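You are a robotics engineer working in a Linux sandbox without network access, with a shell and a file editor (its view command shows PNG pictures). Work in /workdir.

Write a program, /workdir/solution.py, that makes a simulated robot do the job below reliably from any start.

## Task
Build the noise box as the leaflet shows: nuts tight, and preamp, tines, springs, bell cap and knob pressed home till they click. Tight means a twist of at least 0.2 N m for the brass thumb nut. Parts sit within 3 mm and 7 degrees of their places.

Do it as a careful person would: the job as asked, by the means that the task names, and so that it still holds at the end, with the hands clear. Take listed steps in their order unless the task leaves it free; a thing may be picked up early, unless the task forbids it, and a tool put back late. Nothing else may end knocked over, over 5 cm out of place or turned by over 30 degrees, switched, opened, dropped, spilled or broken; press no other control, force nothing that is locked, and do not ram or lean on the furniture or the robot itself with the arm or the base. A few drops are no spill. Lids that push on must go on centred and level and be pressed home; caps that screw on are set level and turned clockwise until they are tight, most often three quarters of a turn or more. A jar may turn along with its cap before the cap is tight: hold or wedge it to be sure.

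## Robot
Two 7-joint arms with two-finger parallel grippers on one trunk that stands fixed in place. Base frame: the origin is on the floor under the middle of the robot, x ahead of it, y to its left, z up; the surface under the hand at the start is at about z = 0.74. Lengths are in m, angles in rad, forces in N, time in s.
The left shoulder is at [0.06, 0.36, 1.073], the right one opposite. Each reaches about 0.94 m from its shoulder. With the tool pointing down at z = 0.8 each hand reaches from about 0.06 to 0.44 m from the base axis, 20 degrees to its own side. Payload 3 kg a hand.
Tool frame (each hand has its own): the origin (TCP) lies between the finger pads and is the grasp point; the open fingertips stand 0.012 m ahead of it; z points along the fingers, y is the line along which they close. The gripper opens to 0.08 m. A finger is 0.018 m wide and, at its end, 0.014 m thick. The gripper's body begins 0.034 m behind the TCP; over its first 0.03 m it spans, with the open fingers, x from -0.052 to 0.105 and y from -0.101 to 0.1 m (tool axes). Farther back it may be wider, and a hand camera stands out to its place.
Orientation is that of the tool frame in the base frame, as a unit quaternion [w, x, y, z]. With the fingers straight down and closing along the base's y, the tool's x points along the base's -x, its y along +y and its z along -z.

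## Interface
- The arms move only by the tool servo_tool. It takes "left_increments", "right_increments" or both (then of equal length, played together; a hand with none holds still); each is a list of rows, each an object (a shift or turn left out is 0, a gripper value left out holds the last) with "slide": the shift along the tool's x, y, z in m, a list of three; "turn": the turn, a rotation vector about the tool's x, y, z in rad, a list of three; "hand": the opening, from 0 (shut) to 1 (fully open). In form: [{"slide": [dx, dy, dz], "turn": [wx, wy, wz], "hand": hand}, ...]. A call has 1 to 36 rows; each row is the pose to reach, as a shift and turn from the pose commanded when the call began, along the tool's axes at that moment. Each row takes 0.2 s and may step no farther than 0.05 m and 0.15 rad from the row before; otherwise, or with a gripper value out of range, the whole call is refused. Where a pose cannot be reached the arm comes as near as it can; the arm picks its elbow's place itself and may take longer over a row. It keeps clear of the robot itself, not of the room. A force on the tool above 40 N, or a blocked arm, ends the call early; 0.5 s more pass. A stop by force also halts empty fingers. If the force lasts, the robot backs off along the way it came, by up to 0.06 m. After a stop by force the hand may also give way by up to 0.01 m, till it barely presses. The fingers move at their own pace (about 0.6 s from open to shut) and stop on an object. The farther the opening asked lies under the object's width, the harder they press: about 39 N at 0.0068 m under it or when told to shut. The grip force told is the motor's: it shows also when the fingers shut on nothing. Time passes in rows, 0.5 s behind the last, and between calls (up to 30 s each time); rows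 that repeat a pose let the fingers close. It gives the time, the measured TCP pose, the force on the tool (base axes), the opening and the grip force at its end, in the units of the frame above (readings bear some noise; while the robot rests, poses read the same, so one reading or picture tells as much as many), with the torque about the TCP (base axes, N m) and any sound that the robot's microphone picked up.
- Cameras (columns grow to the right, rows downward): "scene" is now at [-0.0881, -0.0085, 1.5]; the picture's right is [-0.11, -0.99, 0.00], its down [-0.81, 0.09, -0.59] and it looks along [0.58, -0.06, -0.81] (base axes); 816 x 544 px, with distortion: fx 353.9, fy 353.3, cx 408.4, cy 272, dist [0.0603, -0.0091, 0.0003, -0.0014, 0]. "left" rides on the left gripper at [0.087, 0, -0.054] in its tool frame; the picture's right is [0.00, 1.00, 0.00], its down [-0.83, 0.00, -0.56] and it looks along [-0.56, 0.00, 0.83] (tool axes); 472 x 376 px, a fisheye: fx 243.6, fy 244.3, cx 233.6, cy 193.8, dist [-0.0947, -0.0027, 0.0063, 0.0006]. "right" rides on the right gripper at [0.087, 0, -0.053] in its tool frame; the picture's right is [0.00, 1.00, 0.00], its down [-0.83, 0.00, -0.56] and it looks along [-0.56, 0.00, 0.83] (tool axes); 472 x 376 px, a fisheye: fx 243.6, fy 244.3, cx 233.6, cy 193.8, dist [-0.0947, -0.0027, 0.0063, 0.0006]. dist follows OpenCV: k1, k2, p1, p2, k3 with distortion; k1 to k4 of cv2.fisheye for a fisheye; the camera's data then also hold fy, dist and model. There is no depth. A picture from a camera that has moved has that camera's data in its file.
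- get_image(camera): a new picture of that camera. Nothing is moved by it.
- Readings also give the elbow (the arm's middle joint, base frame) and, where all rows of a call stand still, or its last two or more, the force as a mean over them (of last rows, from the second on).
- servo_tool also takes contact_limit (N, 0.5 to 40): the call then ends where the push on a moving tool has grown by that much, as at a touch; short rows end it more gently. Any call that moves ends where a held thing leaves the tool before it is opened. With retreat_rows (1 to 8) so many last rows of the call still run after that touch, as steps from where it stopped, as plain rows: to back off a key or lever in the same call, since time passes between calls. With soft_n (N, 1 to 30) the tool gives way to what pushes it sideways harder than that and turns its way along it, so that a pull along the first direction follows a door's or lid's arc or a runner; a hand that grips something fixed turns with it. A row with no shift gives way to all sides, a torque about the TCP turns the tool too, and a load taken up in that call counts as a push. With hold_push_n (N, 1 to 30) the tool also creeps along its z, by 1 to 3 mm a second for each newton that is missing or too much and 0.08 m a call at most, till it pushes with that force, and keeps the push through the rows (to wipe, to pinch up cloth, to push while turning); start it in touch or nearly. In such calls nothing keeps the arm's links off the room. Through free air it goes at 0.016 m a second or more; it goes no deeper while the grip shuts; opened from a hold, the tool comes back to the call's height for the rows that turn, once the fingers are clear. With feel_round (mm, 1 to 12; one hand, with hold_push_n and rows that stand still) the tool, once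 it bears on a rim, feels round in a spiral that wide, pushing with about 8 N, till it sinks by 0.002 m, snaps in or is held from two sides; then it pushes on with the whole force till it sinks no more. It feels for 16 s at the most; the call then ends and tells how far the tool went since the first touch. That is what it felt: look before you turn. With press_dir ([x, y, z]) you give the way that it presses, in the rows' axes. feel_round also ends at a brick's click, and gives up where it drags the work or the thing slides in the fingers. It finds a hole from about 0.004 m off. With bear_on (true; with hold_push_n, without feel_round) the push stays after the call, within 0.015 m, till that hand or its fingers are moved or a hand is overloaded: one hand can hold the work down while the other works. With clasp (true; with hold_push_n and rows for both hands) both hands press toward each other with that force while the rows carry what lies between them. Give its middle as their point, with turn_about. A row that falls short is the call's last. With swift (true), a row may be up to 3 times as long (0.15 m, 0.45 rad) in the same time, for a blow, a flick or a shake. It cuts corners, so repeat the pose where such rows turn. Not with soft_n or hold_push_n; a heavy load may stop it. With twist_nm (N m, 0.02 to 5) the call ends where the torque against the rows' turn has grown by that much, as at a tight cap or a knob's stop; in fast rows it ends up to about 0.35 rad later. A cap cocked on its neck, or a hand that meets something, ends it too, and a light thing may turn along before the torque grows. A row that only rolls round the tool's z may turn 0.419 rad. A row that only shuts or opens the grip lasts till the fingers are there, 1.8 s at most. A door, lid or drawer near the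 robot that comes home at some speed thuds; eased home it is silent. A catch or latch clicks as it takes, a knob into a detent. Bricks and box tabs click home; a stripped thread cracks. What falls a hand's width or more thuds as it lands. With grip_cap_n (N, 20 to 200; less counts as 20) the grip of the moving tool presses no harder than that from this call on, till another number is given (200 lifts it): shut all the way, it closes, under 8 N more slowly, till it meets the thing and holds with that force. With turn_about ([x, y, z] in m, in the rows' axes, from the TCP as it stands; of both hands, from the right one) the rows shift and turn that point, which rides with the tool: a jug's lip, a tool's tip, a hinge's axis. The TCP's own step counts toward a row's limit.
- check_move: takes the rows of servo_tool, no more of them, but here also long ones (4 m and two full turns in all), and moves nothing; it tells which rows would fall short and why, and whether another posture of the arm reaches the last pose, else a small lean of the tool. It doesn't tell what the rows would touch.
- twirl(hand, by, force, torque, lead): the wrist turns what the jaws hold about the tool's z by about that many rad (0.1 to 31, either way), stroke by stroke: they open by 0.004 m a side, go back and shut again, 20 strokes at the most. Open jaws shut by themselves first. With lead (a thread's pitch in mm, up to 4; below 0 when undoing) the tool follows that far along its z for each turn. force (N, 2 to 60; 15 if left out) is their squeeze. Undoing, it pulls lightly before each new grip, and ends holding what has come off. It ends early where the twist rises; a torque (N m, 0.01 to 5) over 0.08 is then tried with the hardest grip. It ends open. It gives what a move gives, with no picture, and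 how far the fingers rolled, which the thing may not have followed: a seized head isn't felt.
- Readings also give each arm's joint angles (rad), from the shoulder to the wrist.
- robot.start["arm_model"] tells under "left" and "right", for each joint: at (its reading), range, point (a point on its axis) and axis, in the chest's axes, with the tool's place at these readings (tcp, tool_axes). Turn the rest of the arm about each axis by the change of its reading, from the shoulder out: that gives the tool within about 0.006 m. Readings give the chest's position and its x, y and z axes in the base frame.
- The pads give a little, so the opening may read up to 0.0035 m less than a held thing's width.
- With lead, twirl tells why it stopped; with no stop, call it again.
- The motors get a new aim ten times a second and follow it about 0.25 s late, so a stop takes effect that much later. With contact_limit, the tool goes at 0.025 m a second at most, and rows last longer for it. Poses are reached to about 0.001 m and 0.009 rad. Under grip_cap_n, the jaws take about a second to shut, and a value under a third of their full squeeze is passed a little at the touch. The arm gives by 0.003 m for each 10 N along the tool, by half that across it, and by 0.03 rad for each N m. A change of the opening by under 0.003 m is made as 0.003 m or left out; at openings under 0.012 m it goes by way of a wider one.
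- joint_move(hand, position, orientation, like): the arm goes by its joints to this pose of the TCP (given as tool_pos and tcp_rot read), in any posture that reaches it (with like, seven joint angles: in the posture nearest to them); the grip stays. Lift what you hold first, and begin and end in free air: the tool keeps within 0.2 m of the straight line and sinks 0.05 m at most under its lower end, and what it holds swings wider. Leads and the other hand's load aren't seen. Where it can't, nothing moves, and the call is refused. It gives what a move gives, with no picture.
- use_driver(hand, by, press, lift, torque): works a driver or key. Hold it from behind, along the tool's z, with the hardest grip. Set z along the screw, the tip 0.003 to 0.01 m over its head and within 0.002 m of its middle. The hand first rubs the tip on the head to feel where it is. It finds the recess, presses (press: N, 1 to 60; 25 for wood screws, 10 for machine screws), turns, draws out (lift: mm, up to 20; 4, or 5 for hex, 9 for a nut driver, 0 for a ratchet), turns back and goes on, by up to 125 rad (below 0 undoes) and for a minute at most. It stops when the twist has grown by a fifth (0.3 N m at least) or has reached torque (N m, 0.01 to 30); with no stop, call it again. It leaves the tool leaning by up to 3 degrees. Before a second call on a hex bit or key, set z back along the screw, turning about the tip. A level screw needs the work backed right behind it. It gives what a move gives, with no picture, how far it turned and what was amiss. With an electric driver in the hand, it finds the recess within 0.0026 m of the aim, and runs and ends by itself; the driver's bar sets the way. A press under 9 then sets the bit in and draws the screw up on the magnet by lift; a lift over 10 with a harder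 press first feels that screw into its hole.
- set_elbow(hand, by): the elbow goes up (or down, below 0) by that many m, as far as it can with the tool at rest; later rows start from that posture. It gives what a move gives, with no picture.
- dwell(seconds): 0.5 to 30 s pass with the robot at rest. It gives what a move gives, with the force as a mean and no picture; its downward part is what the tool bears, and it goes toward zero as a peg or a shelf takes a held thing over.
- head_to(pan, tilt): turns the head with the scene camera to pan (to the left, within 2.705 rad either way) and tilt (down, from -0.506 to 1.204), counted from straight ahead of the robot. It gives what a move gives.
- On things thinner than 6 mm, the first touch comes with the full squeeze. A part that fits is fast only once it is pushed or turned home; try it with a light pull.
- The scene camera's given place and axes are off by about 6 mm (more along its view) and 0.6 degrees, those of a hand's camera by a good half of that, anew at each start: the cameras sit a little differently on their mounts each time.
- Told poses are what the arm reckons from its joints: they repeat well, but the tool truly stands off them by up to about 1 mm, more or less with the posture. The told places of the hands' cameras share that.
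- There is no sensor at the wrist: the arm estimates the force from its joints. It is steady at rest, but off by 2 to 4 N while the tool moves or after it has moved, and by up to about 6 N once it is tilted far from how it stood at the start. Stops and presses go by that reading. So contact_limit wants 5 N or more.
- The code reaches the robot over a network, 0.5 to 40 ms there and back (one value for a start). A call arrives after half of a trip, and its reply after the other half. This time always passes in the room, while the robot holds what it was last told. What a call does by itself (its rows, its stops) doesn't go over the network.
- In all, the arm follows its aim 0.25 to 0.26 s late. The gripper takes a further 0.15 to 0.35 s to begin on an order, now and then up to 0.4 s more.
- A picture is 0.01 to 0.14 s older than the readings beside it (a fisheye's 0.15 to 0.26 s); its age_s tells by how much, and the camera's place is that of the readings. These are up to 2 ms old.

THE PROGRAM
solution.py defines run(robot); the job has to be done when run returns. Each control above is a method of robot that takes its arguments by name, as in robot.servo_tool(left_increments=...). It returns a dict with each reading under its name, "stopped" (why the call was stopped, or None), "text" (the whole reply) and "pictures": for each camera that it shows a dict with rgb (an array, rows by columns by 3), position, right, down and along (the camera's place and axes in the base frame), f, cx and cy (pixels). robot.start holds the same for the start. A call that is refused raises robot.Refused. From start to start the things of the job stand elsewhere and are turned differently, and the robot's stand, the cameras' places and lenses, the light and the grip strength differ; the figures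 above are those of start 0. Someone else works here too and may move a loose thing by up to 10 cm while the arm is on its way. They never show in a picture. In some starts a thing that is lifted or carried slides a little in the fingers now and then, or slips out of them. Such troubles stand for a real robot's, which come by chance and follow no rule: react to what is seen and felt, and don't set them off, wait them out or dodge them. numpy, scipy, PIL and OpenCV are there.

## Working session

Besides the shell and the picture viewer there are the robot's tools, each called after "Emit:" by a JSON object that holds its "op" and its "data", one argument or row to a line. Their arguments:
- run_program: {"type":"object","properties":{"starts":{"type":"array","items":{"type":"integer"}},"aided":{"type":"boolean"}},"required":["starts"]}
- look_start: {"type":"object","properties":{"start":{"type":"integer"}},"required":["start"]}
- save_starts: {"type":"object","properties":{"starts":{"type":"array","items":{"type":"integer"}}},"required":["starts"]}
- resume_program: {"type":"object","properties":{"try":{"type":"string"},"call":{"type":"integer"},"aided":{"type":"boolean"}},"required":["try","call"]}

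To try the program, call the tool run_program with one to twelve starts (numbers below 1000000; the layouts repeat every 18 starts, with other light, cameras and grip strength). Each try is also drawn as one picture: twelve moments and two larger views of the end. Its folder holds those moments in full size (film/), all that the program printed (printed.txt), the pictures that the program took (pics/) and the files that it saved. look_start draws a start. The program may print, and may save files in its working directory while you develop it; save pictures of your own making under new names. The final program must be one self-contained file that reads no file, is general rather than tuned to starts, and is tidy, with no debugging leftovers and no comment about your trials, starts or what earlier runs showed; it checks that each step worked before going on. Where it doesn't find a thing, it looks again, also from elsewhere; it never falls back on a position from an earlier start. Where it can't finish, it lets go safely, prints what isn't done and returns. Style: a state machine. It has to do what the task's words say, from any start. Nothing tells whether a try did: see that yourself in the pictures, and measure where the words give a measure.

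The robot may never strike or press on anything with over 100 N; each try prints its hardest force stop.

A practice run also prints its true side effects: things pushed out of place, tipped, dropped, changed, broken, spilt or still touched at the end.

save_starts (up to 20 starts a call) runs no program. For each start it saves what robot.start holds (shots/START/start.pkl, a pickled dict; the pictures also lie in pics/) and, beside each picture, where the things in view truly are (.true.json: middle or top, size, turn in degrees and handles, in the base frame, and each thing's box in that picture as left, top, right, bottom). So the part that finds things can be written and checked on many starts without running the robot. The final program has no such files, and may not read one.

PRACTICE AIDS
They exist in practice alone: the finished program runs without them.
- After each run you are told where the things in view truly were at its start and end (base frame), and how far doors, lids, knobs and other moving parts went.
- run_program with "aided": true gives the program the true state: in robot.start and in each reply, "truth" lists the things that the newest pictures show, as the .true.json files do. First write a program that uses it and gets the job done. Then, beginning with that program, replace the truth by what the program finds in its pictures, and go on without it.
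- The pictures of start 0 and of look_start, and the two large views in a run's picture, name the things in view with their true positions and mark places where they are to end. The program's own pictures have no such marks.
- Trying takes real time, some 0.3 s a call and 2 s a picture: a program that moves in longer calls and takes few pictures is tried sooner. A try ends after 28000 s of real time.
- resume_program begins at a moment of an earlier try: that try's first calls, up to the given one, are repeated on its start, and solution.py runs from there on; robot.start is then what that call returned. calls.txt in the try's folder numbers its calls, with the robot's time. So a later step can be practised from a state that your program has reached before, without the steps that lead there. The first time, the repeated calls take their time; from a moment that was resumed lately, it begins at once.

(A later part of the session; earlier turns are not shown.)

```bash
cd /workdir; cat dev/src/00_head.py dev/src/10_kin.py dev/src/20_shapes.py dev/src/30_view.py
```

```text
"""Builds the noise box of the leaflet with two arms and their hand cameras.

Parts are found by colour, measured by fitting their outlines to pictures, and fitted one after
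the other by a state machine (Builder). Lengths are in metres, except that shapes are given in
millimetres. Poses are 4 x 4 matrices; most functions take whole stacks of them.
"""
import copy
import functools
import itertools
import math
from dataclasses import dataclass
from enum import Enum, auto

import cv2
import numpy as np
from scipy.spatial.transform import Rotation

MM = 1e-3
DEG = math.pi / 180
X, Y, Z = np.eye(3)
DOWN = np.diag([-1.0, 1.0, -1.0, 1.0])
DICE = np.random.default_rng(0)


class Trouble(Exception):
    """A step did not go as planned."""


# ------------------------------------------------------------------------------------- geometry

def dot(a, b):
    return np.einsum("...k,...k->...", a, b)


def unit(v):
    return v / np.maximum(gap(v, 0), 1e-12)[..., None]


def rotation(v):
    v = np.asarray(v, float)
    return Rotation.from_rotvec(v.reshape(-1, 3)).as_matrix().reshape(v.shape + (3,))


def rotation_vector(R):
    return Rotation.from_matrix(R).as_rotvec()


def nearest_rotation(M):
    u, _, vt = np.linalg.svd(M)
    return u @ vt


def pose(R, p):
    R, p = np.asarray(R, float), np.asarray(p, float)
    T = np.zeros(np.broadcast_shapes(R.shape[:-2], p.shape[:-1]) + (4, 4))
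    T[..., :3, :3], T[..., :3, 3], T[..., 3, 3] = R, p, 1
    return T


def shift(p):
    return pose(np.eye(3), p)


def along(axis, distance):
    return shift(np.multiply.outer(distance, axis))


def turn(axis, angle):
    return pose(rotation(np.multiply.outer(angle, axis)), np.zeros(3))


def displacement(x):
    return pose(rotation(x[..., 3:]), x[..., :3])


def inverse(T):
    return np.linalg.inv(T)


def apply(T, points):
    return points @ T[..., :3, :3].swapaxes(-1, -2) + T[..., None, :3, 3]


def place(T):
    return T[..., :3, 3]


def tilt(T):
    """The angle between a pose's z axis and the vertical."""
    return np.arccos(np.clip(T[..., 2, 2], -1, 1))


def heading(T):
    return np.arctan2(T[..., 1, 0], T[..., 0, 0])


def gap(a, b):
    apart = np.asarray(a) - b
    return np.sqrt(dot(apart, apart))


def grid(*values):
    """Every combination of the values, as one flat array for each."""
    return [g.ravel() for g in np.meshgrid(*values, indexing="ij")]


def span(low, high, step):
    return np.linspace(low, high, max(2, math.ceil(abs(high - low) / step) + 1))


def tool_down(yaw, pitch=0.0):
    """Fingers down, turned by yaw, and leaning by pitch so that the camera rises."""
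    return turn(Z, yaw) @ turn(Y, pitch) @ DOWN


# ----------------------------------------------------------------------------------- kinematics

class Kinematics:
    """Forward and inverse kinematics of one arm, and balls that cover its links."""

    RADII = MM * np.array([95, 80, 75, 110, 80, 80, 105, 75, 80, 85, 65, 60, 45, 45, 35, 35])
    HAND_BALLS = MM * np.array([[0, 0, -205], [0, 0, -120], [0, 70, -65], [0, -70, -65], [88, 0, -62], [0, 0, -10]])

    def __init__(self, start, side):
        model = start["arm_model"][side]
        chest, axes = np.array(start["chest position"]), np.array(start["chest axes"]).T
        self.at = np.array(model["at"])
        self.low, self.high = np.array(model["range"]).T
        self.points = np.array(model["point"]) @ axes.T + chest
        self.axes = unit(np.array(model["axis"]) @ axes.T)
        self.tool = pose(nearest_rotation(axes @ np.array(model["tool_axes"]).T),
                         axes @ model["tcp"] + chest)
        self.shoulder, self.roll_sense = self.points[1], round(self.axes[6] @ self.tool[:3, 2])
        self.rest = np.array([0.0, 0.2, 0.0, 2.0, 0.0, 0.9, (self.low[6] + self.high[6]) / 2])
        self.skew = np.array([np.cross(np.eye(3), axis) for axis in self.axes])

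    def forward(self, q):
        """The tool's pose, with every joint's point and axis."""
        R, t = np.tile(np.eye(3), (len(q), 1, 1)), np.zeros((len(q), 3))
        points, axes = [], []
        for point, axis, K, angle in zip(self.points, self.axes, self.skew, (q - self.at).T):
            points.append(R @ point + t)
            axes.append(R @ axis)
            angle = angle[:, None, None]
            R = R @ (np.eye(3) + np.sin(angle) * K + (1 - np.cos(angle)) * (K @ K))
            t = points[-1] - R @ point
        return pose(R, t) @ self.tool, np.stack(points, 1), np.stack(axes, 1)

    def balls(self, q):
        tool, points, _ = self.forward(q)
        shoulder, upper, elbow, wrist = (points[:, k] for k in (1, 2, 3, 5))
        links = [shoulder - drop * Z for drop in (0.3, 0.2, 0.1, 0.0)]
        links += [(shoulder + upper) / 2, upper, elbow, (2 * elbow + wrist) / 3,
                  (elbow + 2 * wrist) / 3, wrist]
        return np.concatenate([np.stack(links, 1), apply(tool, self.HAND_BALLS)], 1)

    def room(self, balls, others):
        """The least gap that the arm leaves to itself and to the other arm's balls."""
        def between(mine, theirs, centres):
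            apart = gap(balls[:, mine, None], centres[:, None, theirs])
            return (apart - self.RADII[mine, None] - self.RADII[theirs]).min((1, 2))

        return np.minimum.reduce([between(np.s_[9:], np.s_[:5], balls),
                                  between(np.s_[12:], np.s_[5:9], balls),
                                  between(np.s_[4:], np.s_[:], others)])

    def strain(self, q):
        """How awkward postures are, and the gradient of that."""
        weight = np.array([0.0, 0.0, 0.25, 0.0, 0.1, 0.0, 0.03])
        low = self.low + [0.4, 0.3, 0.4, 1.0, 0.4, 0.4, 0.7]
        high = self.high - [0.4, 0.3, 0.4, 0.35, 0.4, 0.3, 0.7]
        over = np.maximum(q - high, 0) - np.maximum(low - q, 0)
        steep = np.array([6.0, 8.0, 6.0, 14.0, 6.0, 8.0, 4.0])
        off = q - self.rest
        return (weight * off ** 2 + steep * over ** 2).sum(1), 2 * (weight * off + steep * over)

    def solve(self, goals, q, relax=True, steps=26):
        """Postures near the seeds q for the goals, and whether each reaches its goal."""
        low, high = self.low + [0.1, 0.1, 0.1, 0.55, 0.1, 0.15, 0.2], self.high - [0.1, 0.1, 0.1, 0.2, 0.1, 0.1, 0.2]
        for step in range(steps + 1):
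            tool, points, axes = self.forward(q)
            twist = rotation_vector(goals[..., :3, :3] @ tool[:, :3, :3].swapaxes(1, 2))
            error = np.hstack([place(goals) - place(tool), 0.3 * twist])
            if step == steps:
                break
            J = np.concatenate([np.cross(axes, place(tool)[:, None] - points), 0.3 * axes], 2)
            pull = np.zeros_like(q)
            if relax and step < steps - 5:
                pull = np.clip(-0.12 * self.strain(q)[1], -0.2, 0.2)
            error -= np.einsum("njk,nj->nk", J, pull)
            damped = J.swapaxes(1, 2) @ J + 2e-4 * np.eye(6)
            move = pull + (J @ np.linalg.solve(damped, error[..., None]))[..., 0]
            move /= np.maximum(1, np.abs(move).max(1) / 0.5)[:, None]
            q = np.clip(q + move, low, high)
        return q, np.linalg.norm(error, axis=1) < MM

    def seeds(self, goals, swivel):
        """Rough postures for the goals, with the elbow swung aside by swivel."""
        q = np.tile(self.rest, (len(goals), 1))
        reach = place(goals @ along(Z, -0.2)) - self.shoulder
        q[:, 0] = np.arctan2(reach[:, 1], reach[:, 0]) * np.sign(self.axes[0, 2]) - swivel
        q[:, 1] += 0.5 * abs(swivel)
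        q[:, 2] = swivel
        tool, _, axes = self.forward(q)
        have, want = tool[:, :3, 1], goals[:, :3, 1]
        roll = np.arctan2((want * np.cross(axes[:, 6], have)).sum(1), (want * have).sum(1))
        q[:, 6] = np.clip(q[:, 6] + roll, self.low[6], self.high[6])
        return q


# --------------------------------------------------------------------------------------- shapes

COMPASS = np.array([[math.cos(angle), math.sin(angle), rise]
                    for angle in np.arange(0.1, math.tau, math.tau / 16) for rise in (-3, -0.2, 0.2, 3)])


@dataclass
class Solid:
    """An upright box or cylinder in a shape's frame. Its sizes are given in millimetres."""

    half: tuple
    low: float
    high: float
    at: tuple = (0, 0)
    round: bool = False

    def __post_init__(self):
        self.centre = MM * np.array([*self.at, (self.low + self.high) / 2])
        self.size = MM * np.array([*self.half, (self.high - self.low) / 2])

    def depth(self, points):
        """How deep the points lie inside; negative outside."""
        off = np.abs(points - self.centre)
        if self.round:
            return np.minimum(self.size[0] - np.hypot(off[..., 0], off[..., 1]),
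                              self.size[2] - off[..., 2])
        return (self.size - off).min(-1)

    def rim(self, step):
        """Points round the upright faces, and the outward direction at each."""
        if self.round:
            angle = np.linspace(0, math.tau, max(10, round(math.tau * self.size[0] / step)), False)
            out = np.stack([np.cos(angle), np.sin(angle), 0 * angle], 1)
            return self.centre * [1, 1, 0] + self.size[0] * out, out
        points, normals = [], []
        for out in (X, Y, -X, -Y):
            side = np.cross(Z, out)
            length = abs(side @ self.size)
            count = max(3, round(2 * length / step))
            run = np.linspace(-length, length, 2 * count + 1)[1::2]
            points.append(self.centre * [1, 1, 0] + out * self.size + np.outer(run, side))
            normals.append(np.tile(out, (count, 1)))
        return np.vstack(points), np.vstack(normals)

    def skin(self, step):
        x, y, z = grid(span(-self.size[0], self.size[0], step),
                       span(-self.size[1], self.size[1], step), [-self.size[2], self.size[2]])
        ends = np.stack([x, y, z], 1) + self.centre
        rim = self.rim(step)[0]
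        walls = [rim + z * Z for z in span(self.low * MM, self.high * MM, step)]
        return np.vstack([ends[self.depth(ends) > -1e-6]] + walls)


def cylinder(radius, low, high, at=(0, 0)):
    return Solid((radius, radius), low, high, at, True)


class Shape:
    """Solids for clearance and sight, and sample points on the edges that show in pictures."""

    def __init__(self, solids, step, colours=(), coarse=False):
        self.solids, self.step, self.colours = solids, step * MM, colours
        self.hull = np.vstack([solid.skin(4 * MM) for solid in solids])
        self.cloud = self.hull if coarse else np.vstack([solid.skin(1.4 * MM) for solid in solids])
        self.centre = (self.cloud.min(0) + self.cloud.max(0)) / 2
        self.radius = gap(self.cloud, self.centre).max()
        self.tips = self.hull[np.unique((self.hull @ COMPASS.T).argmax(0))]
        self.sharp, self.limbs = np.zeros((0, 17)), np.zeros((0, 6))

    def add(self, *columns):
        """Edge samples: point, tangent, way out, the two faces that meet, colour and shade."""
        count = len(columns[0])
        block = np.hstack([np.broadcast_to(np.atleast_1d(c), (count, np.atleast_1d(c).shape[-1]))
                           for c in columns])
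        self.sharp = np.vstack([self.sharp, block])

    def outline(self, solid, colour=-1, top=True, bottom=True, step=None, chamfer=0.0):
        """Adds the edges and limbs of a solid, which may have a chamfer round its foot."""
        step = step * MM if step else self.step
        rim, out = solid.rim(step)
        for shown, height, face in ((top, solid.high, Z), (bottom, solid.low + chamfer, -Z)):
            if shown:
                self.add(rim + height * MM * Z, np.cross(Z, out), out + face, out, face, colour, 0)
        heights = span(solid.low * MM, solid.high * MM, step / 2)[1:-1:2]
        for height in heights:
            if solid.round:
                limbs = [[*solid.centre[:2], height, solid.size[0], side, colour] for side in (-1, 1)]
                self.limbs = np.vstack([self.limbs, limbs])
            else:
                out = np.array([X + Y, X - Y, Y - X, -X - Y])
                corners = solid.centre * [1, 1, 0] + out * solid.size + height * Z
                self.add(corners, Z, out, out * X, out * Y, colour, 0)
        return self

    def mark(self, solid, shade=0, face=Z, colour=-1, step=None):
        """Adds the rim of a hole or patch; shade is 1 if it is lighter inside and -1 if darker."""
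        rim, out = solid.rim(step * MM if step else self.step)
        self.add(rim + solid.high * MM * Z, np.cross(Z, out), out, face, face, colour, shade)
        return self

    def sketch(self):
        """A copy with only some of the painted edge samples, for quick comparisons."""
        sketch = copy.copy(self)
        sharp, limbs = self.sharp[self.sharp[:, 15] >= 0], self.limbs[self.limbs[:, 5] >= 0]
        stride = 1 + 2 * ((len(sharp) + len(limbs)) // 150)
        sketch.sharp, sketch.limbs = sharp[::stride], limbs[::stride]
        return sketch

    def edges(self, eye):
        """For each eye: points, ways across the edges, which show, and which are outline."""
        point, tangent, out, first, second = (self.sharp[:, k:k + 3] for k in range(0, 15, 3))
        sight = unit(eye[:, None] - point)
        facing = [dot(sight, face) > 0.03 for face in (first, second)]
        across = unit(np.cross(tangent, sight))
        across *= np.sign(dot(across, out))[..., None]
        centre, radius, side = self.limbs[:, :3], self.limbs[:, 3:4], self.limbs[:, 4:5]
        toward = (eye[:, None] - centre) * [1, 1, 0]
        cosine = np.minimum(radius / (gap(toward, 0)[..., None] + 1e-9), 1)
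        toward = unit(toward)
        aside = cosine * toward + side * np.sqrt(1 - cosine ** 2) * np.cross(Z, toward)
        seen = cosine[..., 0] < 0.5
        return (np.concatenate([point + 0 * sight, centre + radius * aside], 1),
                np.concatenate([across, aside], 1),
                np.concatenate([facing[0] | facing[1], seen], 1),
                np.concatenate([(facing[0] ^ facing[1]) | (self.sharp[:, 16] != 0), seen], 1))

    @property
    def paints(self):
        return np.concatenate([self.sharp[:, 15], self.limbs[:, 5]]).astype(int)

    @property
    def shades(self):
        return np.concatenate([self.sharp[:, 16], 0 * self.limbs[:, 5]])

    def depth(self, points):
        return np.max([solid.depth(points) for solid in self.solids], 0)


@dataclass(eq=False)
class Body:
    shape: Shape
    pose: np.ndarray
    kind: object = None

    @property
    def centre(self):
        return apply(self.pose, self.shape.centre[None])[0]

    @property
    def frame(self):
        return self.pose @ shift(self.shape.centre)


STUDS = [(-103, -53), (-103, 53), (103, -53), (103, 53)]
PEGS = [(-48, 48), (0, 48), (48, 48)]
HOLES = [(-65 + 26 * k, 10) for k in range(6)]
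POST, SHAFT = (-42, -38), (48, -40)
PREAMP_FRAME, PUCK_FRAME, BATTERY_FRAME = (-58, 0), (0, 8), (58, 14)
FLOOR, RIM, DECK = 10.0, 40.0, 45.0
TINES = {"red": 115, "orange": 105, "yellow": 95, "green": 85, "blue": 75, "purple": 65}


def case_shape():
    """The case: x to the right, y away from the robot, z up from its underside."""
    outside = Solid((118, 68), 0, RIM)
    frames = [(Solid((18.4, 25.3), FLOOR, 15, PREAMP_FRAME), Solid((15.6, 22.7), FLOOR, 15, PREAMP_FRAME)),
              (cylinder(22.4, FLOOR, 15, PUCK_FRAME), cylinder(18.6, FLOOR, 15, PUCK_FRAME)),
              (Solid((29.1, 16.4), FLOOR, 15, BATTERY_FRAME), Solid((26.1, 13.7), FLOOR, 15, BATTERY_FRAME))]
    pins = [cylinder(2.8, RIM, 62, at) for at in STUDS] + [cylinder(2.9, 46, 56, SHAFT)]
    walls = [Solid((118, 4), 0, RIM, (0, y)) for y in (-64, 64)]
    walls += [Solid((4, 68), 0, RIM, (x, 0)) for x in (-114, 114)]
    walls += [Solid((7.5, 7.5), 0, RIM, at) for at in STUDS]
    shape = Shape([Solid((118, 68), 0, FLOOR), cylinder(11, FLOOR, 38, SHAFT), cylinder(4.7, 38, 46, SHAFT)]
                  + walls + pins + [outer for outer, _ in frames], 12, ("walnut",))
    shape.outline(outside, 0)
    for outer, inner in frames:
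        shape.mark(outer, 1, step=7).mark(inner, -1, step=7)
    for pin in pins:
        shape.outline(pin, bottom=False, step=3)
    return shape


def board_shape():
    """The soundboard in the axes of the case, z up from its top face."""
    plate, bridge = Solid((118, 68), -5, 0), Solid((80, 9), 0, 18, (0, 10))
    post = [cylinder(6, 0, 24, POST), cylinder(2.8, 24, 37, POST)]
    pegs = [cylinder(3, 1.5, 11.5, at) for at in PEGS]
    washers = [cylinder(9.5, 0, 1.5, at) for at in PEGS]
    shape = Shape([plate, bridge] + post + pegs + washers, 12, ("wood", "walnut"))
    shape.outline(plate, 0, bottom=False).outline(bridge, 1, step=9)
    shape.outline(post[0], step=5).outline(post[1], bottom=False, step=4)
    for washer in washers:
        shape.mark(washer, step=5)
    for x, y in HOLES:
        shape.mark(cylinder(2.9, 0, 18, (x, y)), -1).mark(cylinder(4.8, -1, 0, (x, -5.5)))
    return shape


def nut_shape():
    disc, boss = cylinder(12.3, 4, 14), cylinder(8, 0, 4)
    shape = Shape([disc, boss], 2.5, ("brass",)).outline(disc, 0, chamfer=0.6).outline(boss, top=False, step=3)
    return shape.mark(cylinder(3.1, 0, 14), -1).mark(cylinder(3.1, -1, 0), -1, -Z)


def plain_shape(radius, height, colour):
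    """A knob or cap: closed on top, with a bore underneath."""
    body = cylinder(radius, 0, height)
    shape = Shape([body], radius / 5, (colour,)).outline(body, 0).mark(cylinder(3, -1, 0), -1, -Z)
    return shape.mark(body, 1, colour=0) if colour == "white" else shape


def bell_shape():
    body = cylinder(23.9, 0, 18)
    return Shape([body], 4, ("copper",)).outline(body, 0).mark(cylinder(3.4, 0, 18), -1, step=1.5)


def puck_shape():
    body = cylinder(17.7, 0, 24)
    shape = Shape([body], 3.5, ("teal",)).outline(body, 0, chamfer=1.0)
    return shape.mark(cylinder(14.8, 0, 24), step=5).mark(cylinder(9.3, 0, 24), 1)


def battery_shape():
    body = Solid((23.8, 13), 0, 17)
    shape = Shape([body], 4, ("black", "yellow")).outline(body, 0, chamfer=0.9)
    return shape.mark(Solid((21.3, 7.3), 0, 17, (-0.7, 0)), 1, colour=1)


def preamp_shape():
    body = Solid((15, 22), 0, 19)
    return Shape([body], 4, ("green",)).outline(body, 0, chamfer=1.1)


def spring_shape():
    base, coil = cylinder(9.85, 0, 13.5), cylinder(8.4, 13.5, 58.7)
    shape = Shape([base, coil], 2.5, ("black", "steel"))
    return shape.outline(base, 0).outline(coil, 1, bottom=False, step=4)


def tine_shape(colour):
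    foot, collar, rod = cylinder(2.3, 0, 15), cylinder(7.3, 15, 40), cylinder(2.3, 40, TINES[colour])
    shape = Shape([foot, collar, rod], 2.5, (colour, "brass")).outline(collar, 0)
    return shape.outline(rod, 1, bottom=False, step=5).outline(foot, top=False, bottom=False, step=4)


def mat_shape():
    body = Solid((400, 160), -9, 0)
    return Shape([body], 25, ("mat",), coarse=True).outline(body, 0, bottom=False)


def leaflet_shape():
    """The sheet, y up along it from its foot and z out of its face, with its darkest drawing."""
    sheet = Solid((212, 152), -3, 0, (0, 152))
    shape = Shape([sheet, Solid((212, 4), 0, 12, (0, 0))], 16, ("paper", "wood"), coarse=True)
    return shape.outline(sheet, 0, bottom=False).mark(Solid((60, 34), -1, 0, (100, 47)), -1, colour=1, step=9)

# ------------------------------------------------------------------------------------- pictures

EYE = MM * np.array([87.0, 0.0, -54.0])
MAT_BLUE = np.array([80, 110, 143], np.float32)
ANY_HUE = (-90, 400)
PAINTS = {  # ranges of hue, saturation and value in a balanced picture
    "mat": ((203, 218), (0.3, 0.62), (50, 400)),
    "wood": ((25, 40), (0.16, 0.54), (105, 400)),
    "walnut": ((-15, 27), (0.13, 0.6), (25, 175)),
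    "brass": ((34, 62), (0.38, 1.1), (35, 400)),
    "copper": ((8, 28), (0.45, 1.1), (35, 400)),
    "teal": ((171, 199), (0.27, 1.1), (35, 400)),
    "red": ((-14, 13), (0.48, 1.1), (45, 400)),
    "orange": ((15, 29), (0.53, 1.1), (60, 400)),
    "yellow": ((38, 62), (0.5, 1.1), (100, 400)),
    "green": ((85, 169), (0.3, 1.1), (35, 400)),
    "blue": ((219, 246), (0.3, 1.1), (50, 400)),
    "purple": ((252, 312), (0.24, 1.1), (45, 400)),
    "black": (ANY_HUE, (-0.1, 1.1), (-20, 72)),
    "steel": (ANY_HUE, (-0.1, 0.27), (55, 400)),
    "white": (ANY_HUE, (-0.1, 0.24), (165, 900)),
    "paper": (ANY_HUE, (-0.1, 0.2), (110, 900)),
}


def finger_corners(opening):
    """Boxes round the parts of the two fingers, as corners in the tool frame."""
    inner = opening / 2 / MM
    sections = [(12, 9, inner, inner + 14), (-7, 9, inner, inner + 14),
                (-22, 10.5, inner + 3, inner + 27), (-34, 10.5, inner + 3, inner + 27)]
    rings = [MM * np.array([[x, y, z] for x in (-half, half) for y in (near, far)])
             for z, half, near, far in sections]
    return [np.vstack(pair) * [1, side, 1] for pair in zip(rings, rings[1:]) for side in (-1, 1)]


class Mount:
    """How a camera truly sits, as seen from where it is said to sit, and its colour gains."""

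    def __init__(self):
        self.offset, self.gain = np.zeros(6), np.ones(3, np.float32)


class View:
    """One picture with its camera model and the mask of the pixels that show the room."""

    def __init__(self, picture, mount, tool=None, opening=0.0):
        axes = np.array([picture["right"], picture["down"], picture["along"]]).T
        self.told, self.mount, self.tool = pose(nearest_rotation(axes), picture["position"]), mount, tool
        self.focal = np.array([picture["f"], picture.get("fy", picture["f"])])
        self.middle = np.array([picture["cx"], picture["cy"]])
        self.dist, self.fisheye = picture["dist"], picture["model"] == "fisheye"
        self.image = cv2.GaussianBlur(np.asarray(picture["rgb"], np.float32), (0, 0), 0.6)
        self.mask = np.ones(self.image.shape[:2], np.float32)
        if tool is not None:
            self.mask_gripper(opening)
        self.balance()

    @property
    def pose(self):
        return self.told @ displacement(self.mount.offset)

    def mask_gripper(self, opening):
        v, u = np.indices(self.mask.shape)
        off = np.stack([u, v], -1) - self.middle
        self.mask[np.linalg.norm(off / self.focal, axis=-1) > 0.92] = 0
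        edge = self.project(apply(self.tool, MM * np.array([[22, y, -33] for y in span(-105, 105, 10)])))
        self.mask[v > np.interp(u, *edge[np.argsort(edge[:, 0])].T) - 6] = 0
        for corners in finger_corners(opening):
            outline = cv2.convexHull(self.project(apply(self.tool, corners)).round().astype(np.int32))
            cv2.fillConvexPoly(self.mask, outline, 0)
        self.mask = cv2.erode(self.mask, np.ones((5, 5)), borderValue=0)

    def balance(self):
        """Evens out light and colour cast by the blue of the mat."""
        red, green, blue = np.moveaxis(self.image, -1, 0)
        on_mat = (self.mask > 0) & (blue > 1.35 * red) & (blue > 1.12 * green) & (blue > 45)
        if on_mat.mean() > 0.02:
            self.mount.gain = MAT_BLUE / np.median(self.image[on_mat], 0)
        self.image *= self.mount.gain

    def layers(self, pixels, paints, blur):
        """At the pixels: the blurred picture, and likewise the mask and two paints' likeness."""
        size = np.array(self.mask.shape[::-1])
        flat = pixels.reshape(-1, 2)[::7]
        low = np.clip(flat.min(0) - 3 * blur - 4, 0, size - 8).astype(int)
        high = np.clip(flat.max(0) + 3 * blur + 5, low + 8, size).astype(int)
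        window = np.s_[low[1]:high[1], low[0]:high[0]]
        image = self.image[window]
        planes = cv2.merge([self.mask[window], likeness(image, paints[0]), likeness(image, paints[-1])])
        return [sample(cv2.GaussianBlur(layer, (0, 0), blur), pixels - low) for layer in (image, planes)]

    def pixels(self, points):
        """Pixels of points that are given in the camera's frame."""
        x, y, z = np.moveaxis(points, -1, 0)
        k = self.dist
        if self.fisheye:
            r = np.hypot(x, y) + 1e-9
            angle = np.arctan2(r, z)
            s = angle * angle
            scale = angle * (1 + s * (k[0] + s * (k[1] + s * (k[2] + s * k[3])))) / r
            u, v = x * scale, y * scale
        else:
            x, y = (np.clip(c / np.maximum(z, MM), -1.6, 1.6) for c in (x, y))
            s = x * x + y * y
            scale = 1 + s * (k[0] + s * (k[1] + s * k[4]))
            u = x * scale + 2 * k[2] * x * y + k[3] * (s + 2 * x * x)
            v = y * scale + 2 * k[3] * x * y + k[2] * (s + 2 * y * y)
        return np.stack([u, v], -1) * self.focal + self.middle

    def project(self, points):
        return self.pixels(apply(inverse(self.pose), points))

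    def shows(self, points):
        return sample(self.mask, self.project(points)[None])[0] > 0.99


def likeness(image, paint):
    """For each pixel, how well it matches a paint, from 0 to 1."""
    if paint == "odd":  # anything that stands out from its background
        return np.minimum(gap(image, cv2.medianBlur(image.clip(0, 255).astype(np.uint8), 81)) / 70, 1)
    hue, saturation, value = cv2.split(cv2.cvtColor(image, cv2.COLOR_RGB2HSV))
    hue[hue > 320] -= 360
    match = 0.5
    for plane, (low, high), softness in zip((hue, saturation, value), PAINTS[paint], (6, 0.12, 30)):
        match = np.minimum(match, np.minimum(plane - low, high - plane) / softness)
    return np.maximum(match + 0.5, 0)


def sample(image, pixels, method=cv2.INTER_LINEAR):
    return cv2.remap(image, pixels.astype(np.float32), None, method)
```

```bash
cd /workdir; cat dev/src/40_fit.py dev/src/42_search.py dev/src/50_terrain.py dev/src/52_kinds.py
```

```text
# -------------------------------------------------------------------------------------- fitting

def leeway(shifts, turns):
    """Standard deviations of a pose, from millimetres and degrees."""
    return np.concatenate([MM * np.ones(3) * shifts, DEG * np.ones(3) * turns])


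def hidden(points, eye, body, depth):
    """Which points lie behind the body, as seen from the eye."""
    sight = unit(eye - points)
    nearest = ((body.centre - points) * sight).sum(1)
    near = gap(points + np.maximum(nearest, 0)[:, None] * sight, body.centre) < body.shape.radius + 2 * MM
    steps = np.arange(-1, 1, 1.5 * MM / body.shape.radius) * body.shape.radius
    steps = np.maximum(nearest[near, None] + steps, 1.5 * MM)
    rays = points[near, None] + sight[near, None] * steps[..., None]
    near[near] = body.shape.depth(apply(inverse(body.pose), rays)).max(1) > depth
    return near


def edge_samples(body, view, others):
    """The edge samples that a view shows: points, ways across and shades in the body's frame."""
    eye = place(view.pose)
    points, across, shown, _ = (a[0] for a in body.shape.edges(apply(inverse(body.pose), eye[None])))
    seen = apply(body.pose, points)
    shown &= view.shows(seen)
    for blocker in [body] + [other for other in others if other is not body]:
        shown[shown] = ~hidden(seen[shown], eye, blocker, 0.3 * MM if blocker is body else -1.2 * MM)
    return points[shown], across[shown], body.shape.shades[shown]


def find_edges(view, pixels, normals, shades, reach):
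    """How far along each normal the picture has an edge, and how clear it is from 0 to 1."""
    offsets = np.arange(-reach - 1.25, reach + 1.3, 0.5)
    line = pixels[:, None] + normals[:, None] * offsets[:, None]
    beside = normals[:, None, ::-1] * [1, -1]
    profile = sum(sample(view.image, line + side * beside, cv2.INTER_CUBIC) for side in (-0.9, 0, 0.9)) / 3
    change = profile[:, :-3] - profile[:, 3:]
    strength = np.where(shades[:, None] == 0, gap(change, 0), shades[:, None] * change.sum(-1) / 1.7)
    before, here, after = strength[:, :-2], strength[:, 1:-1], strength[:, 2:]
    offsets = offsets[1:-4] + 0.75
    merit = np.where((here >= before) & (here >= after), np.sqrt(np.maximum(here, 0)), 0)
    best = np.arange(len(pixels)), (merit * np.exp(-0.6 * (offsets / reach) ** 2)).argmax(1)
    fine = 0.25 * (before - after)[best] / np.minimum((before - 2 * here + after)[best], -1e-3)
    return offsets[best[1]] + np.clip(fine, -0.5, 0.5), merit[best] ** 4 / (merit[best] ** 4 + 150)


def refine(body, views, spread, frame=None, others=(), reaches=(3, 2, 1.5, 1.5), calibrate=False):
    """Moves a body till its edges lie on those in the views; returns the share that was found.

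    The body may stray from its pose by about spread, along and about the axes of frame. Each of
    several views has a little play; with calibrate their common mount is fitted as well.
    """
    frame = body.frame if frame is None else frame
    rest, mount = inverse(frame) @ body.pose, views[0].mount
    cameras = [view.told if calibrate else view.pose for view in views]
    play = leeway(0.3, 0.1) if len(views) > 1 else leeway(0.001, 0.001)
    spread = np.array([spread, leeway(4, 0.25) if calibrate else leeway(0.001, 0.001)] + [play] * len(views))
    x, share = np.zeros_like(spread), 0.0
    x[1] = calibrate * mount.offset
    nudges = 1e-5 * np.vstack([np.zeros(12), np.eye(12)])
    for number, reach in enumerate(reaches):
        if number % 3 == 0:
            samples = [edge_samples(body, view, others) for view in views]
        rows = []
        for k, (view, camera, (points, across, shades)) in enumerate(zip(views, cameras, samples), 2):
            if len(points):
                eyes = camera @ displacement(x[1] + x[k] + nudges[:, 6:])
                relative = inverse(eyes) @ frame @ displacement(x[0] + nudges[:, :6]) @ rest
                pixels = view.pixels(apply(relative, points))
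                normals = unit(view.pixels(apply(relative[0], points + 0.1 * MM * across)) - pixels[0])
                slopes = ((pixels[1:] - pixels[0]) * normals).sum(-1).T / 1e-5
                J = np.zeros((len(points), *x.shape))
                J[:, 0], J[:, 1], J[:, k] = slopes[:, :6], slopes[:, 6:], slopes[:, 6:]
                rows.append((J.reshape(len(J), -1), *find_edges(view, pixels[0], normals, shades, reach)))
        if not rows:
            return 0.0
        J, miss, weight = (np.concatenate(column) for column in zip(*rows))
        stiffness, step = spread.ravel() ** -2.0, np.zeros(x.size)
        for _ in range(5):
            trust = 2 * weight / (1 + ((miss - J @ step) / (0.3 * reach)) ** 2) / max(1.0, reach / 2) ** 2
            step = np.linalg.solve(J.T * trust @ J + np.diag(stiffness), J.T * trust @ miss - stiffness * x.ravel())
        x += step.reshape(x.shape)
        share = np.sum(weight * (np.abs(miss - J @ step) < 0.8)) / max(len(miss), 25)
        body.pose = frame @ displacement(x[0]) @ rest
        if calibrate:
            mount.offset = x[1].copy()
    return share

def resemblance(shape, poses, views, width):
    """How well each pose explains the views, from contrast and colour on both sides of its edges."""
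    total, count, paints = 0.0, 1e-6, shape.paints + 1
    for view in views:
        relative = (inverse(view.pose) @ poses).astype(np.float32)
        points, across, shown, outline = shape.edges(place(inverse(relative)).astype(np.float32))
        blur = 0.4 * width * view.focal[0] / np.median(gap(apply(relative, shape.centre[None]), 0))
        sides = np.concatenate([points - width * across, points + width * across], 1)
        image, planes = view.layers(view.pixels(apply(relative, sides)), shape.colours, blur)
        (inner, outer), (inside, outside) = np.split(image, 2, 1), np.split(planes, 2, 1)
        contrast = gap(inner, outer)
        paint = (inside - 0.7 * outside)[:, np.arange(len(paints)), paints]
        weight = shown * np.where(outline, 1.0, 0.4)
        seen = weight * inside[..., 0] * outside[..., 0]
        total += (seen * (contrast / (contrast + 35) + outline * paint)).sum(1)
        count += np.maximum(seen.sum(1), 0.6 * weight.sum(1))
    return total / count


def climb(shape, poses, views, width, freedom, middle, oddness=lambda poses: 0.0):
    """Improves the likeliest of many poses by ever smaller random steps about middle; best first."""
    sketch = shape.sketch()
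    merit = resemblance(sketch, poses, views, width) - oddness(poses)
    for keep, scale in ((24, 1.0), (16, 0.75), (10, 0.55), (6, 0.4), (4, 0.25)):
        poses = poses[np.argsort(-merit)[:keep]]
        steps = DICE.normal(size=(len(poses), 240 // keep, 6)) * freedom * scale
        steps *= DICE.random(steps.shape) < 0.6
        steps[:, 0] = 0
        trials = (poses[:, None] @ middle @ displacement(steps) @ inverse(middle)).reshape(-1, 4, 4)
        merit = resemblance(sketch, trials, views, max(width * scale, 1.3 * MM)) - oddness(trials)
        best = merit.reshape(len(poses), -1).argmax(1) + np.arange(len(poses)) * steps.shape[1]
        poses, merit = trials[best], merit[best]
    return poses[np.argsort(-merit)]


def upright_print(body, views, lines, shade):
    """How much better the lettering on a body's top reads as it is than turned half round."""
    sheet, top = np.zeros((96, 176), np.float32), body.shape.cloud[:, 2].max()
    for text, left, right, low, high in lines:
        ink = cv2.putText(np.zeros((90, 600), np.uint8), text, (10, 60), cv2.FONT_HERSHEY_SIMPLEX, 1.5, 255, 7)
        x, y, w, h = cv2.boundingRect(ink)
        box = sheet[round(48 - 4 * high):round(48 - 4 * low), round(88 + 4 * left):round(88 + 4 * right)]
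        box[:] = cv2.resize(ink[y:y + h, x:x + w], box.shape[::-1], interpolation=cv2.INTER_AREA)
    sheet = cv2.GaussianBlur(sheet, (0, 0), 2.5)
    pattern = shade * (sheet - sheet[::-1, ::-1]).ravel()
    y, x = grid(47.5 - np.arange(96), np.arange(176) - 87.5)
    points = apply(body.pose, np.stack([x * MM / 4, y * MM / 4, top + 0 * x], 1))
    return sum(sample(view.image, view.project(points)[None])[0, :, 0] @ pattern / np.abs(pattern).sum()
               for view in views if view.shows(points[pattern != 0]).all())

# -------------------------------------------------------------------------------------- terrain

TABLE, MAT_THICKNESS = 0.74, 9 * MM


class Terrain:
    """A height map of the bench and of the bodies on it, widened by margins on demand."""

    CELL, COARSE, CORNER, SIZE = 2 * MM, 4, (-0.1, -1.0), (640, 920)

    def __init__(self, height):
        self.height, self.widened = height, {0: height}

    @classmethod
    def bench(cls, mat, explored):
        """The table round the mat, with room for all that is not yet explored, and walls."""
        ahead, left = (cls.CORNER[k] + (np.arange(cls.SIZE[k]) + 0.5) * cls.CELL - mat[k, 3] for k in (0, 1))
        x, y = (ahead[:, None] * mat[0, k] + left * mat[1, k] for k in (0, 1))
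        height = mat[2, 3] - MAT_THICKNESS * ((np.abs(x) > 0.4) | (np.abs(y) > 0.16))
        if not explored:
            height += (np.abs(x) < 0.6) * np.maximum(0.13 * (y > -0.2), np.minimum(2.2 * (y - 0.2), 0.28))
        return cls((height + 2.0 * ((x > 0.62) | (y > 0.5))).astype(np.float32))

    def plus(self, clouds):
        height = self.height.copy()
        for cloud in clouds:
            cloud = cloud[np.argsort(cloud[:, 2])]
            cell = self.cells(cloud)
            height[cell] = np.maximum(height[cell], cloud[:, 2])
        return Terrain(height)

    def cells(self, points, step=1):
        return tuple(np.clip(((points[..., k] - self.CORNER[k]) / self.CELL).astype(int), 0, self.SIZE[k] - 1) // step
                     for k in (0, 1))

    def above(self, points, margin):
        """Heights of the points over the highest thing within margin millimetres of each."""
        step = self.COARSE if margin > 12 else 1
        if margin not in self.widened:
            height = self.height.reshape(self.SIZE[0] // step, step, -1, step).max((1, 3))
            reach = round(margin * MM / self.CELL / step)
            disc = np.hypot(*(np.indices((2 * reach + 1,) * 2) - reach)) < reach + 0.45
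            self.widened[margin] = cv2.dilate(height, disc.astype(np.uint8))
        return points[..., 2] - self.widened[margin][self.cells(points, step)]

    def in_sight(self, eyes, target, start):
        """Whether nothing stands between each eye and the target, from start away from it."""
        steps = np.arange(start, start + 0.14, 3 * MM)
        rays = target + unit(eyes - target)[:, None] * steps[:, None]
        return self.above(rays, 4).min(1) > 0

    def under_balls(self, centres):
        """The gaps that balls of the size of the arm's links leave."""
        return np.minimum.reduce([self.above(centres, margin) - height * MM
                                  for margin, height in ((40, 75), (64, 63), (72, 39))])

    def crowding(self, tools, closed, opened):
        """How hemmed in the hand is at each pose as its fingers move; infinite where it collides."""
        cost = np.where(tools[:, 2, 2] < -0.5, 0.0, np.inf)
        fingers = np.vstack([solid.skin(7 * MM) for solid in finger_solids(closed, opened)])
        tests = ((fingers[fingers[:, 2] > 0.011], [(2, 2, np.inf)]), (PALM_POINTS[::11], [(4, 4, np.inf)]),
                 (fingers, [(2, 2, np.inf), (4, 3, 0.4), (6, 3.5, 0.25), (10, 3.5, 0.1)]),
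                 (PALM_POINTS, [(4, 4, np.inf), (8, 7, 0.5), (12, 12, 0.25), (24, 12, 0.1)]))
        for points, limits in tests:
            free = np.flatnonzero(cost < np.inf)
            for batch in np.array_split(free, 1 + len(free) * len(points) // 50000):
                placed = apply(tools[batch].astype(np.float32), points.astype(np.float32))
                for margin, height, penalty in reversed(limits):
                    near = self.above(placed, margin).min(1, initial=1) < height * MM
                    batch, placed = batch[near], placed[near]
                    cost[batch] += penalty
        return cost


def finger_solids(closed, opened):
    """The room that the fingers take as they move between two openings, in the tool frame."""
    solids = []
    for half, inset, thickness, low, high in ((9, 0, 14, -8, 12), (10, 3, 21, -20, -13), (10, 3, 27, -32, -21)):
        near, far = closed / 2 / MM + inset, opened / 2 / MM + thickness
        solids += [Solid((half, (far - near) / 2), low, high, (0, side * (far + near) / 2)) for side in (-1, 1)]
    return solids


PALM = [Solid((22, 101), -44, -34), Solid((32, 101), -100, -46), Solid((14, 21), -80, -47, (-38, 0)),
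        Solid((19, 14), -80, -56, (49, 0)), Solid((21, 24), -90, -45, (89, 0)), cylinder(52, -150, -100)]
PALM_POINTS = np.vstack([solid.skin(step * MM) for solid, step in zip(PALM, (10, 14, 10, 10, 10, 22))])
HAND_HULL = np.vstack([solid.skin(24 * MM) for solid in (
    Solid((32, 101), -100, -34), Solid((81, 24), -90, -45, (29, 0)), Solid((9, 48), -20, 12))])


# ---------------------------------------------------------------------------------------- parts

@dataclass
class Hold:
    """Where the pads may press, in millimetres: across a width along y, and between two heights.

    That holds in each of the frames, with the tool swung about y by up to sway degrees.
    """

    width: float
    low: float
    high: float
    frames: tuple = (np.eye(4),)
    sway: int = 180


@dataclass(eq=False)
class Kind:
    """A kind of thing: its shape, how to spot it, how it tends to lie and how to hold it.

    A sign is a patch of some paints, size wide and seen at some height over the ground; it marks
    the point that lies height up the thing's axis. The thing leans by up to lean degrees, and is
    stable up to tipping degrees. Standing, it is raised over the ground within a range. Its twin is
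    a pose that looks alike.
    """

    name: str
    shape: Shape
    signs: list
    height: float
    size: float
    holds: tuple = ()
    count: int = 1
    lean: float = 50.0
    tipping: float = 28.0
    raised: tuple = (0, 0)
    round: bool = True
    tumbles: bool = True
    twin: np.ndarray = None
    lettering: tuple = None


def mirrored(axis, height=0.0):
    return along(Z, height * MM) @ turn(axis, math.pi) @ along(Z, -height * MM)


CROSSWISE, LENGTHWISE = (tuple(turn(Z, np.array([yaw, yaw + 180]) * DEG)) for yaw in (0, 90))
BY_THE_BRIDGE = Hold(18, 2, 18, tuple(along(Y, 10 * MM) @ CROSSWISE), 30)
END_TO_END = Hold(59, -8, 8, tuple(along(Z, 29.5 * MM) @ turn(X, 90 * DEG) @ CROSSWISE), 0)
CASE = Kind("case", case_shape(), [("walnut", 30)], 25, 150, lean=0, round=False, tumbles=False, twin=mirrored(Z))
BOARD = Kind("soundboard", board_shape(), [("wood", "walnut", 10)], 0, 190, (BY_THE_BRIDGE,),
             lean=12, tipping=3, raised=(0, 9), round=False, tumbles=False, twin=mirrored(Z))
BELL = Kind("bell", bell_shape(), [("copper", 10)], 12, 44, (Hold(47.8, 0, 16),), lean=35)
PREAMP = Kind("preamp", preamp_shape(), [("green", 10)], 12, 36,
              (Hold(44, 0, 19, CROSSWISE), Hold(30, 0, 19, LENGTHWISE)), round=False, twin=mirrored(Z),
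              lettering=([("PRE", -9, 8.8, 1.6, 8.4), ("AMP", -10, 10, -8.3, -1.6)], 1))
PUCK = Kind("microphone puck", puck_shape(), [("teal", 10)], 14, 44, (Hold(36, 0, 23),))
BATTERY = Kind("battery", battery_shape(), [("black", "yellow", 10)], 12, 44,
               (Hold(26, 0, 17, CROSSWISE), Hold(49, 0, 17, LENGTHWISE)), round=False, twin=mirrored(Z),
               lettering=([("Ionbury", -18.5, 6, -3.3, 3.2), ("9 V", 8.5, 18.6, -1.8, 3.2)], -1))
TINE = [Kind(f"{colour} tine", tine_shape(colour), [(colour, 30)], 28, 16, (Hold(5, length - 24, length),),
             lean=0, tipping=-1, raised=(3, 3)) for colour, length in TINES.items()]
NUT = Kind("thumb nut", nut_shape(), [("brass", 10)], 9, 24, (Hold(25, 4, 14),), 4, lean=65, twin=mirrored(X, 9))
KNOB = Kind("knob", plain_shape(12, 17, "black"), [("black", 10)], 10, 24, (Hold(24, 0, 15),), twin=mirrored(X, 8.5))
SPRING = Kind("spring", spring_shape(), [("black", 10), ("steel", 30)], 7, 19, (Hold(17.4, 30, 59), END_TO_END), 3, lean=0, tipping=3)
CAP = Kind("bell cap", plain_shape(8, 14, "white"), [("white", 10)], 8, 16, (Hold(16, 0, 12),), twin=mirrored(X, 7))
LOOSE = [BOARD, BELL, PREAMP, PUCK, BATTERY, *TINE, NUT, KNOB, SPRING, CAP]
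MAT, LEAFLET = mat_shape(), leaflet_shape()
```

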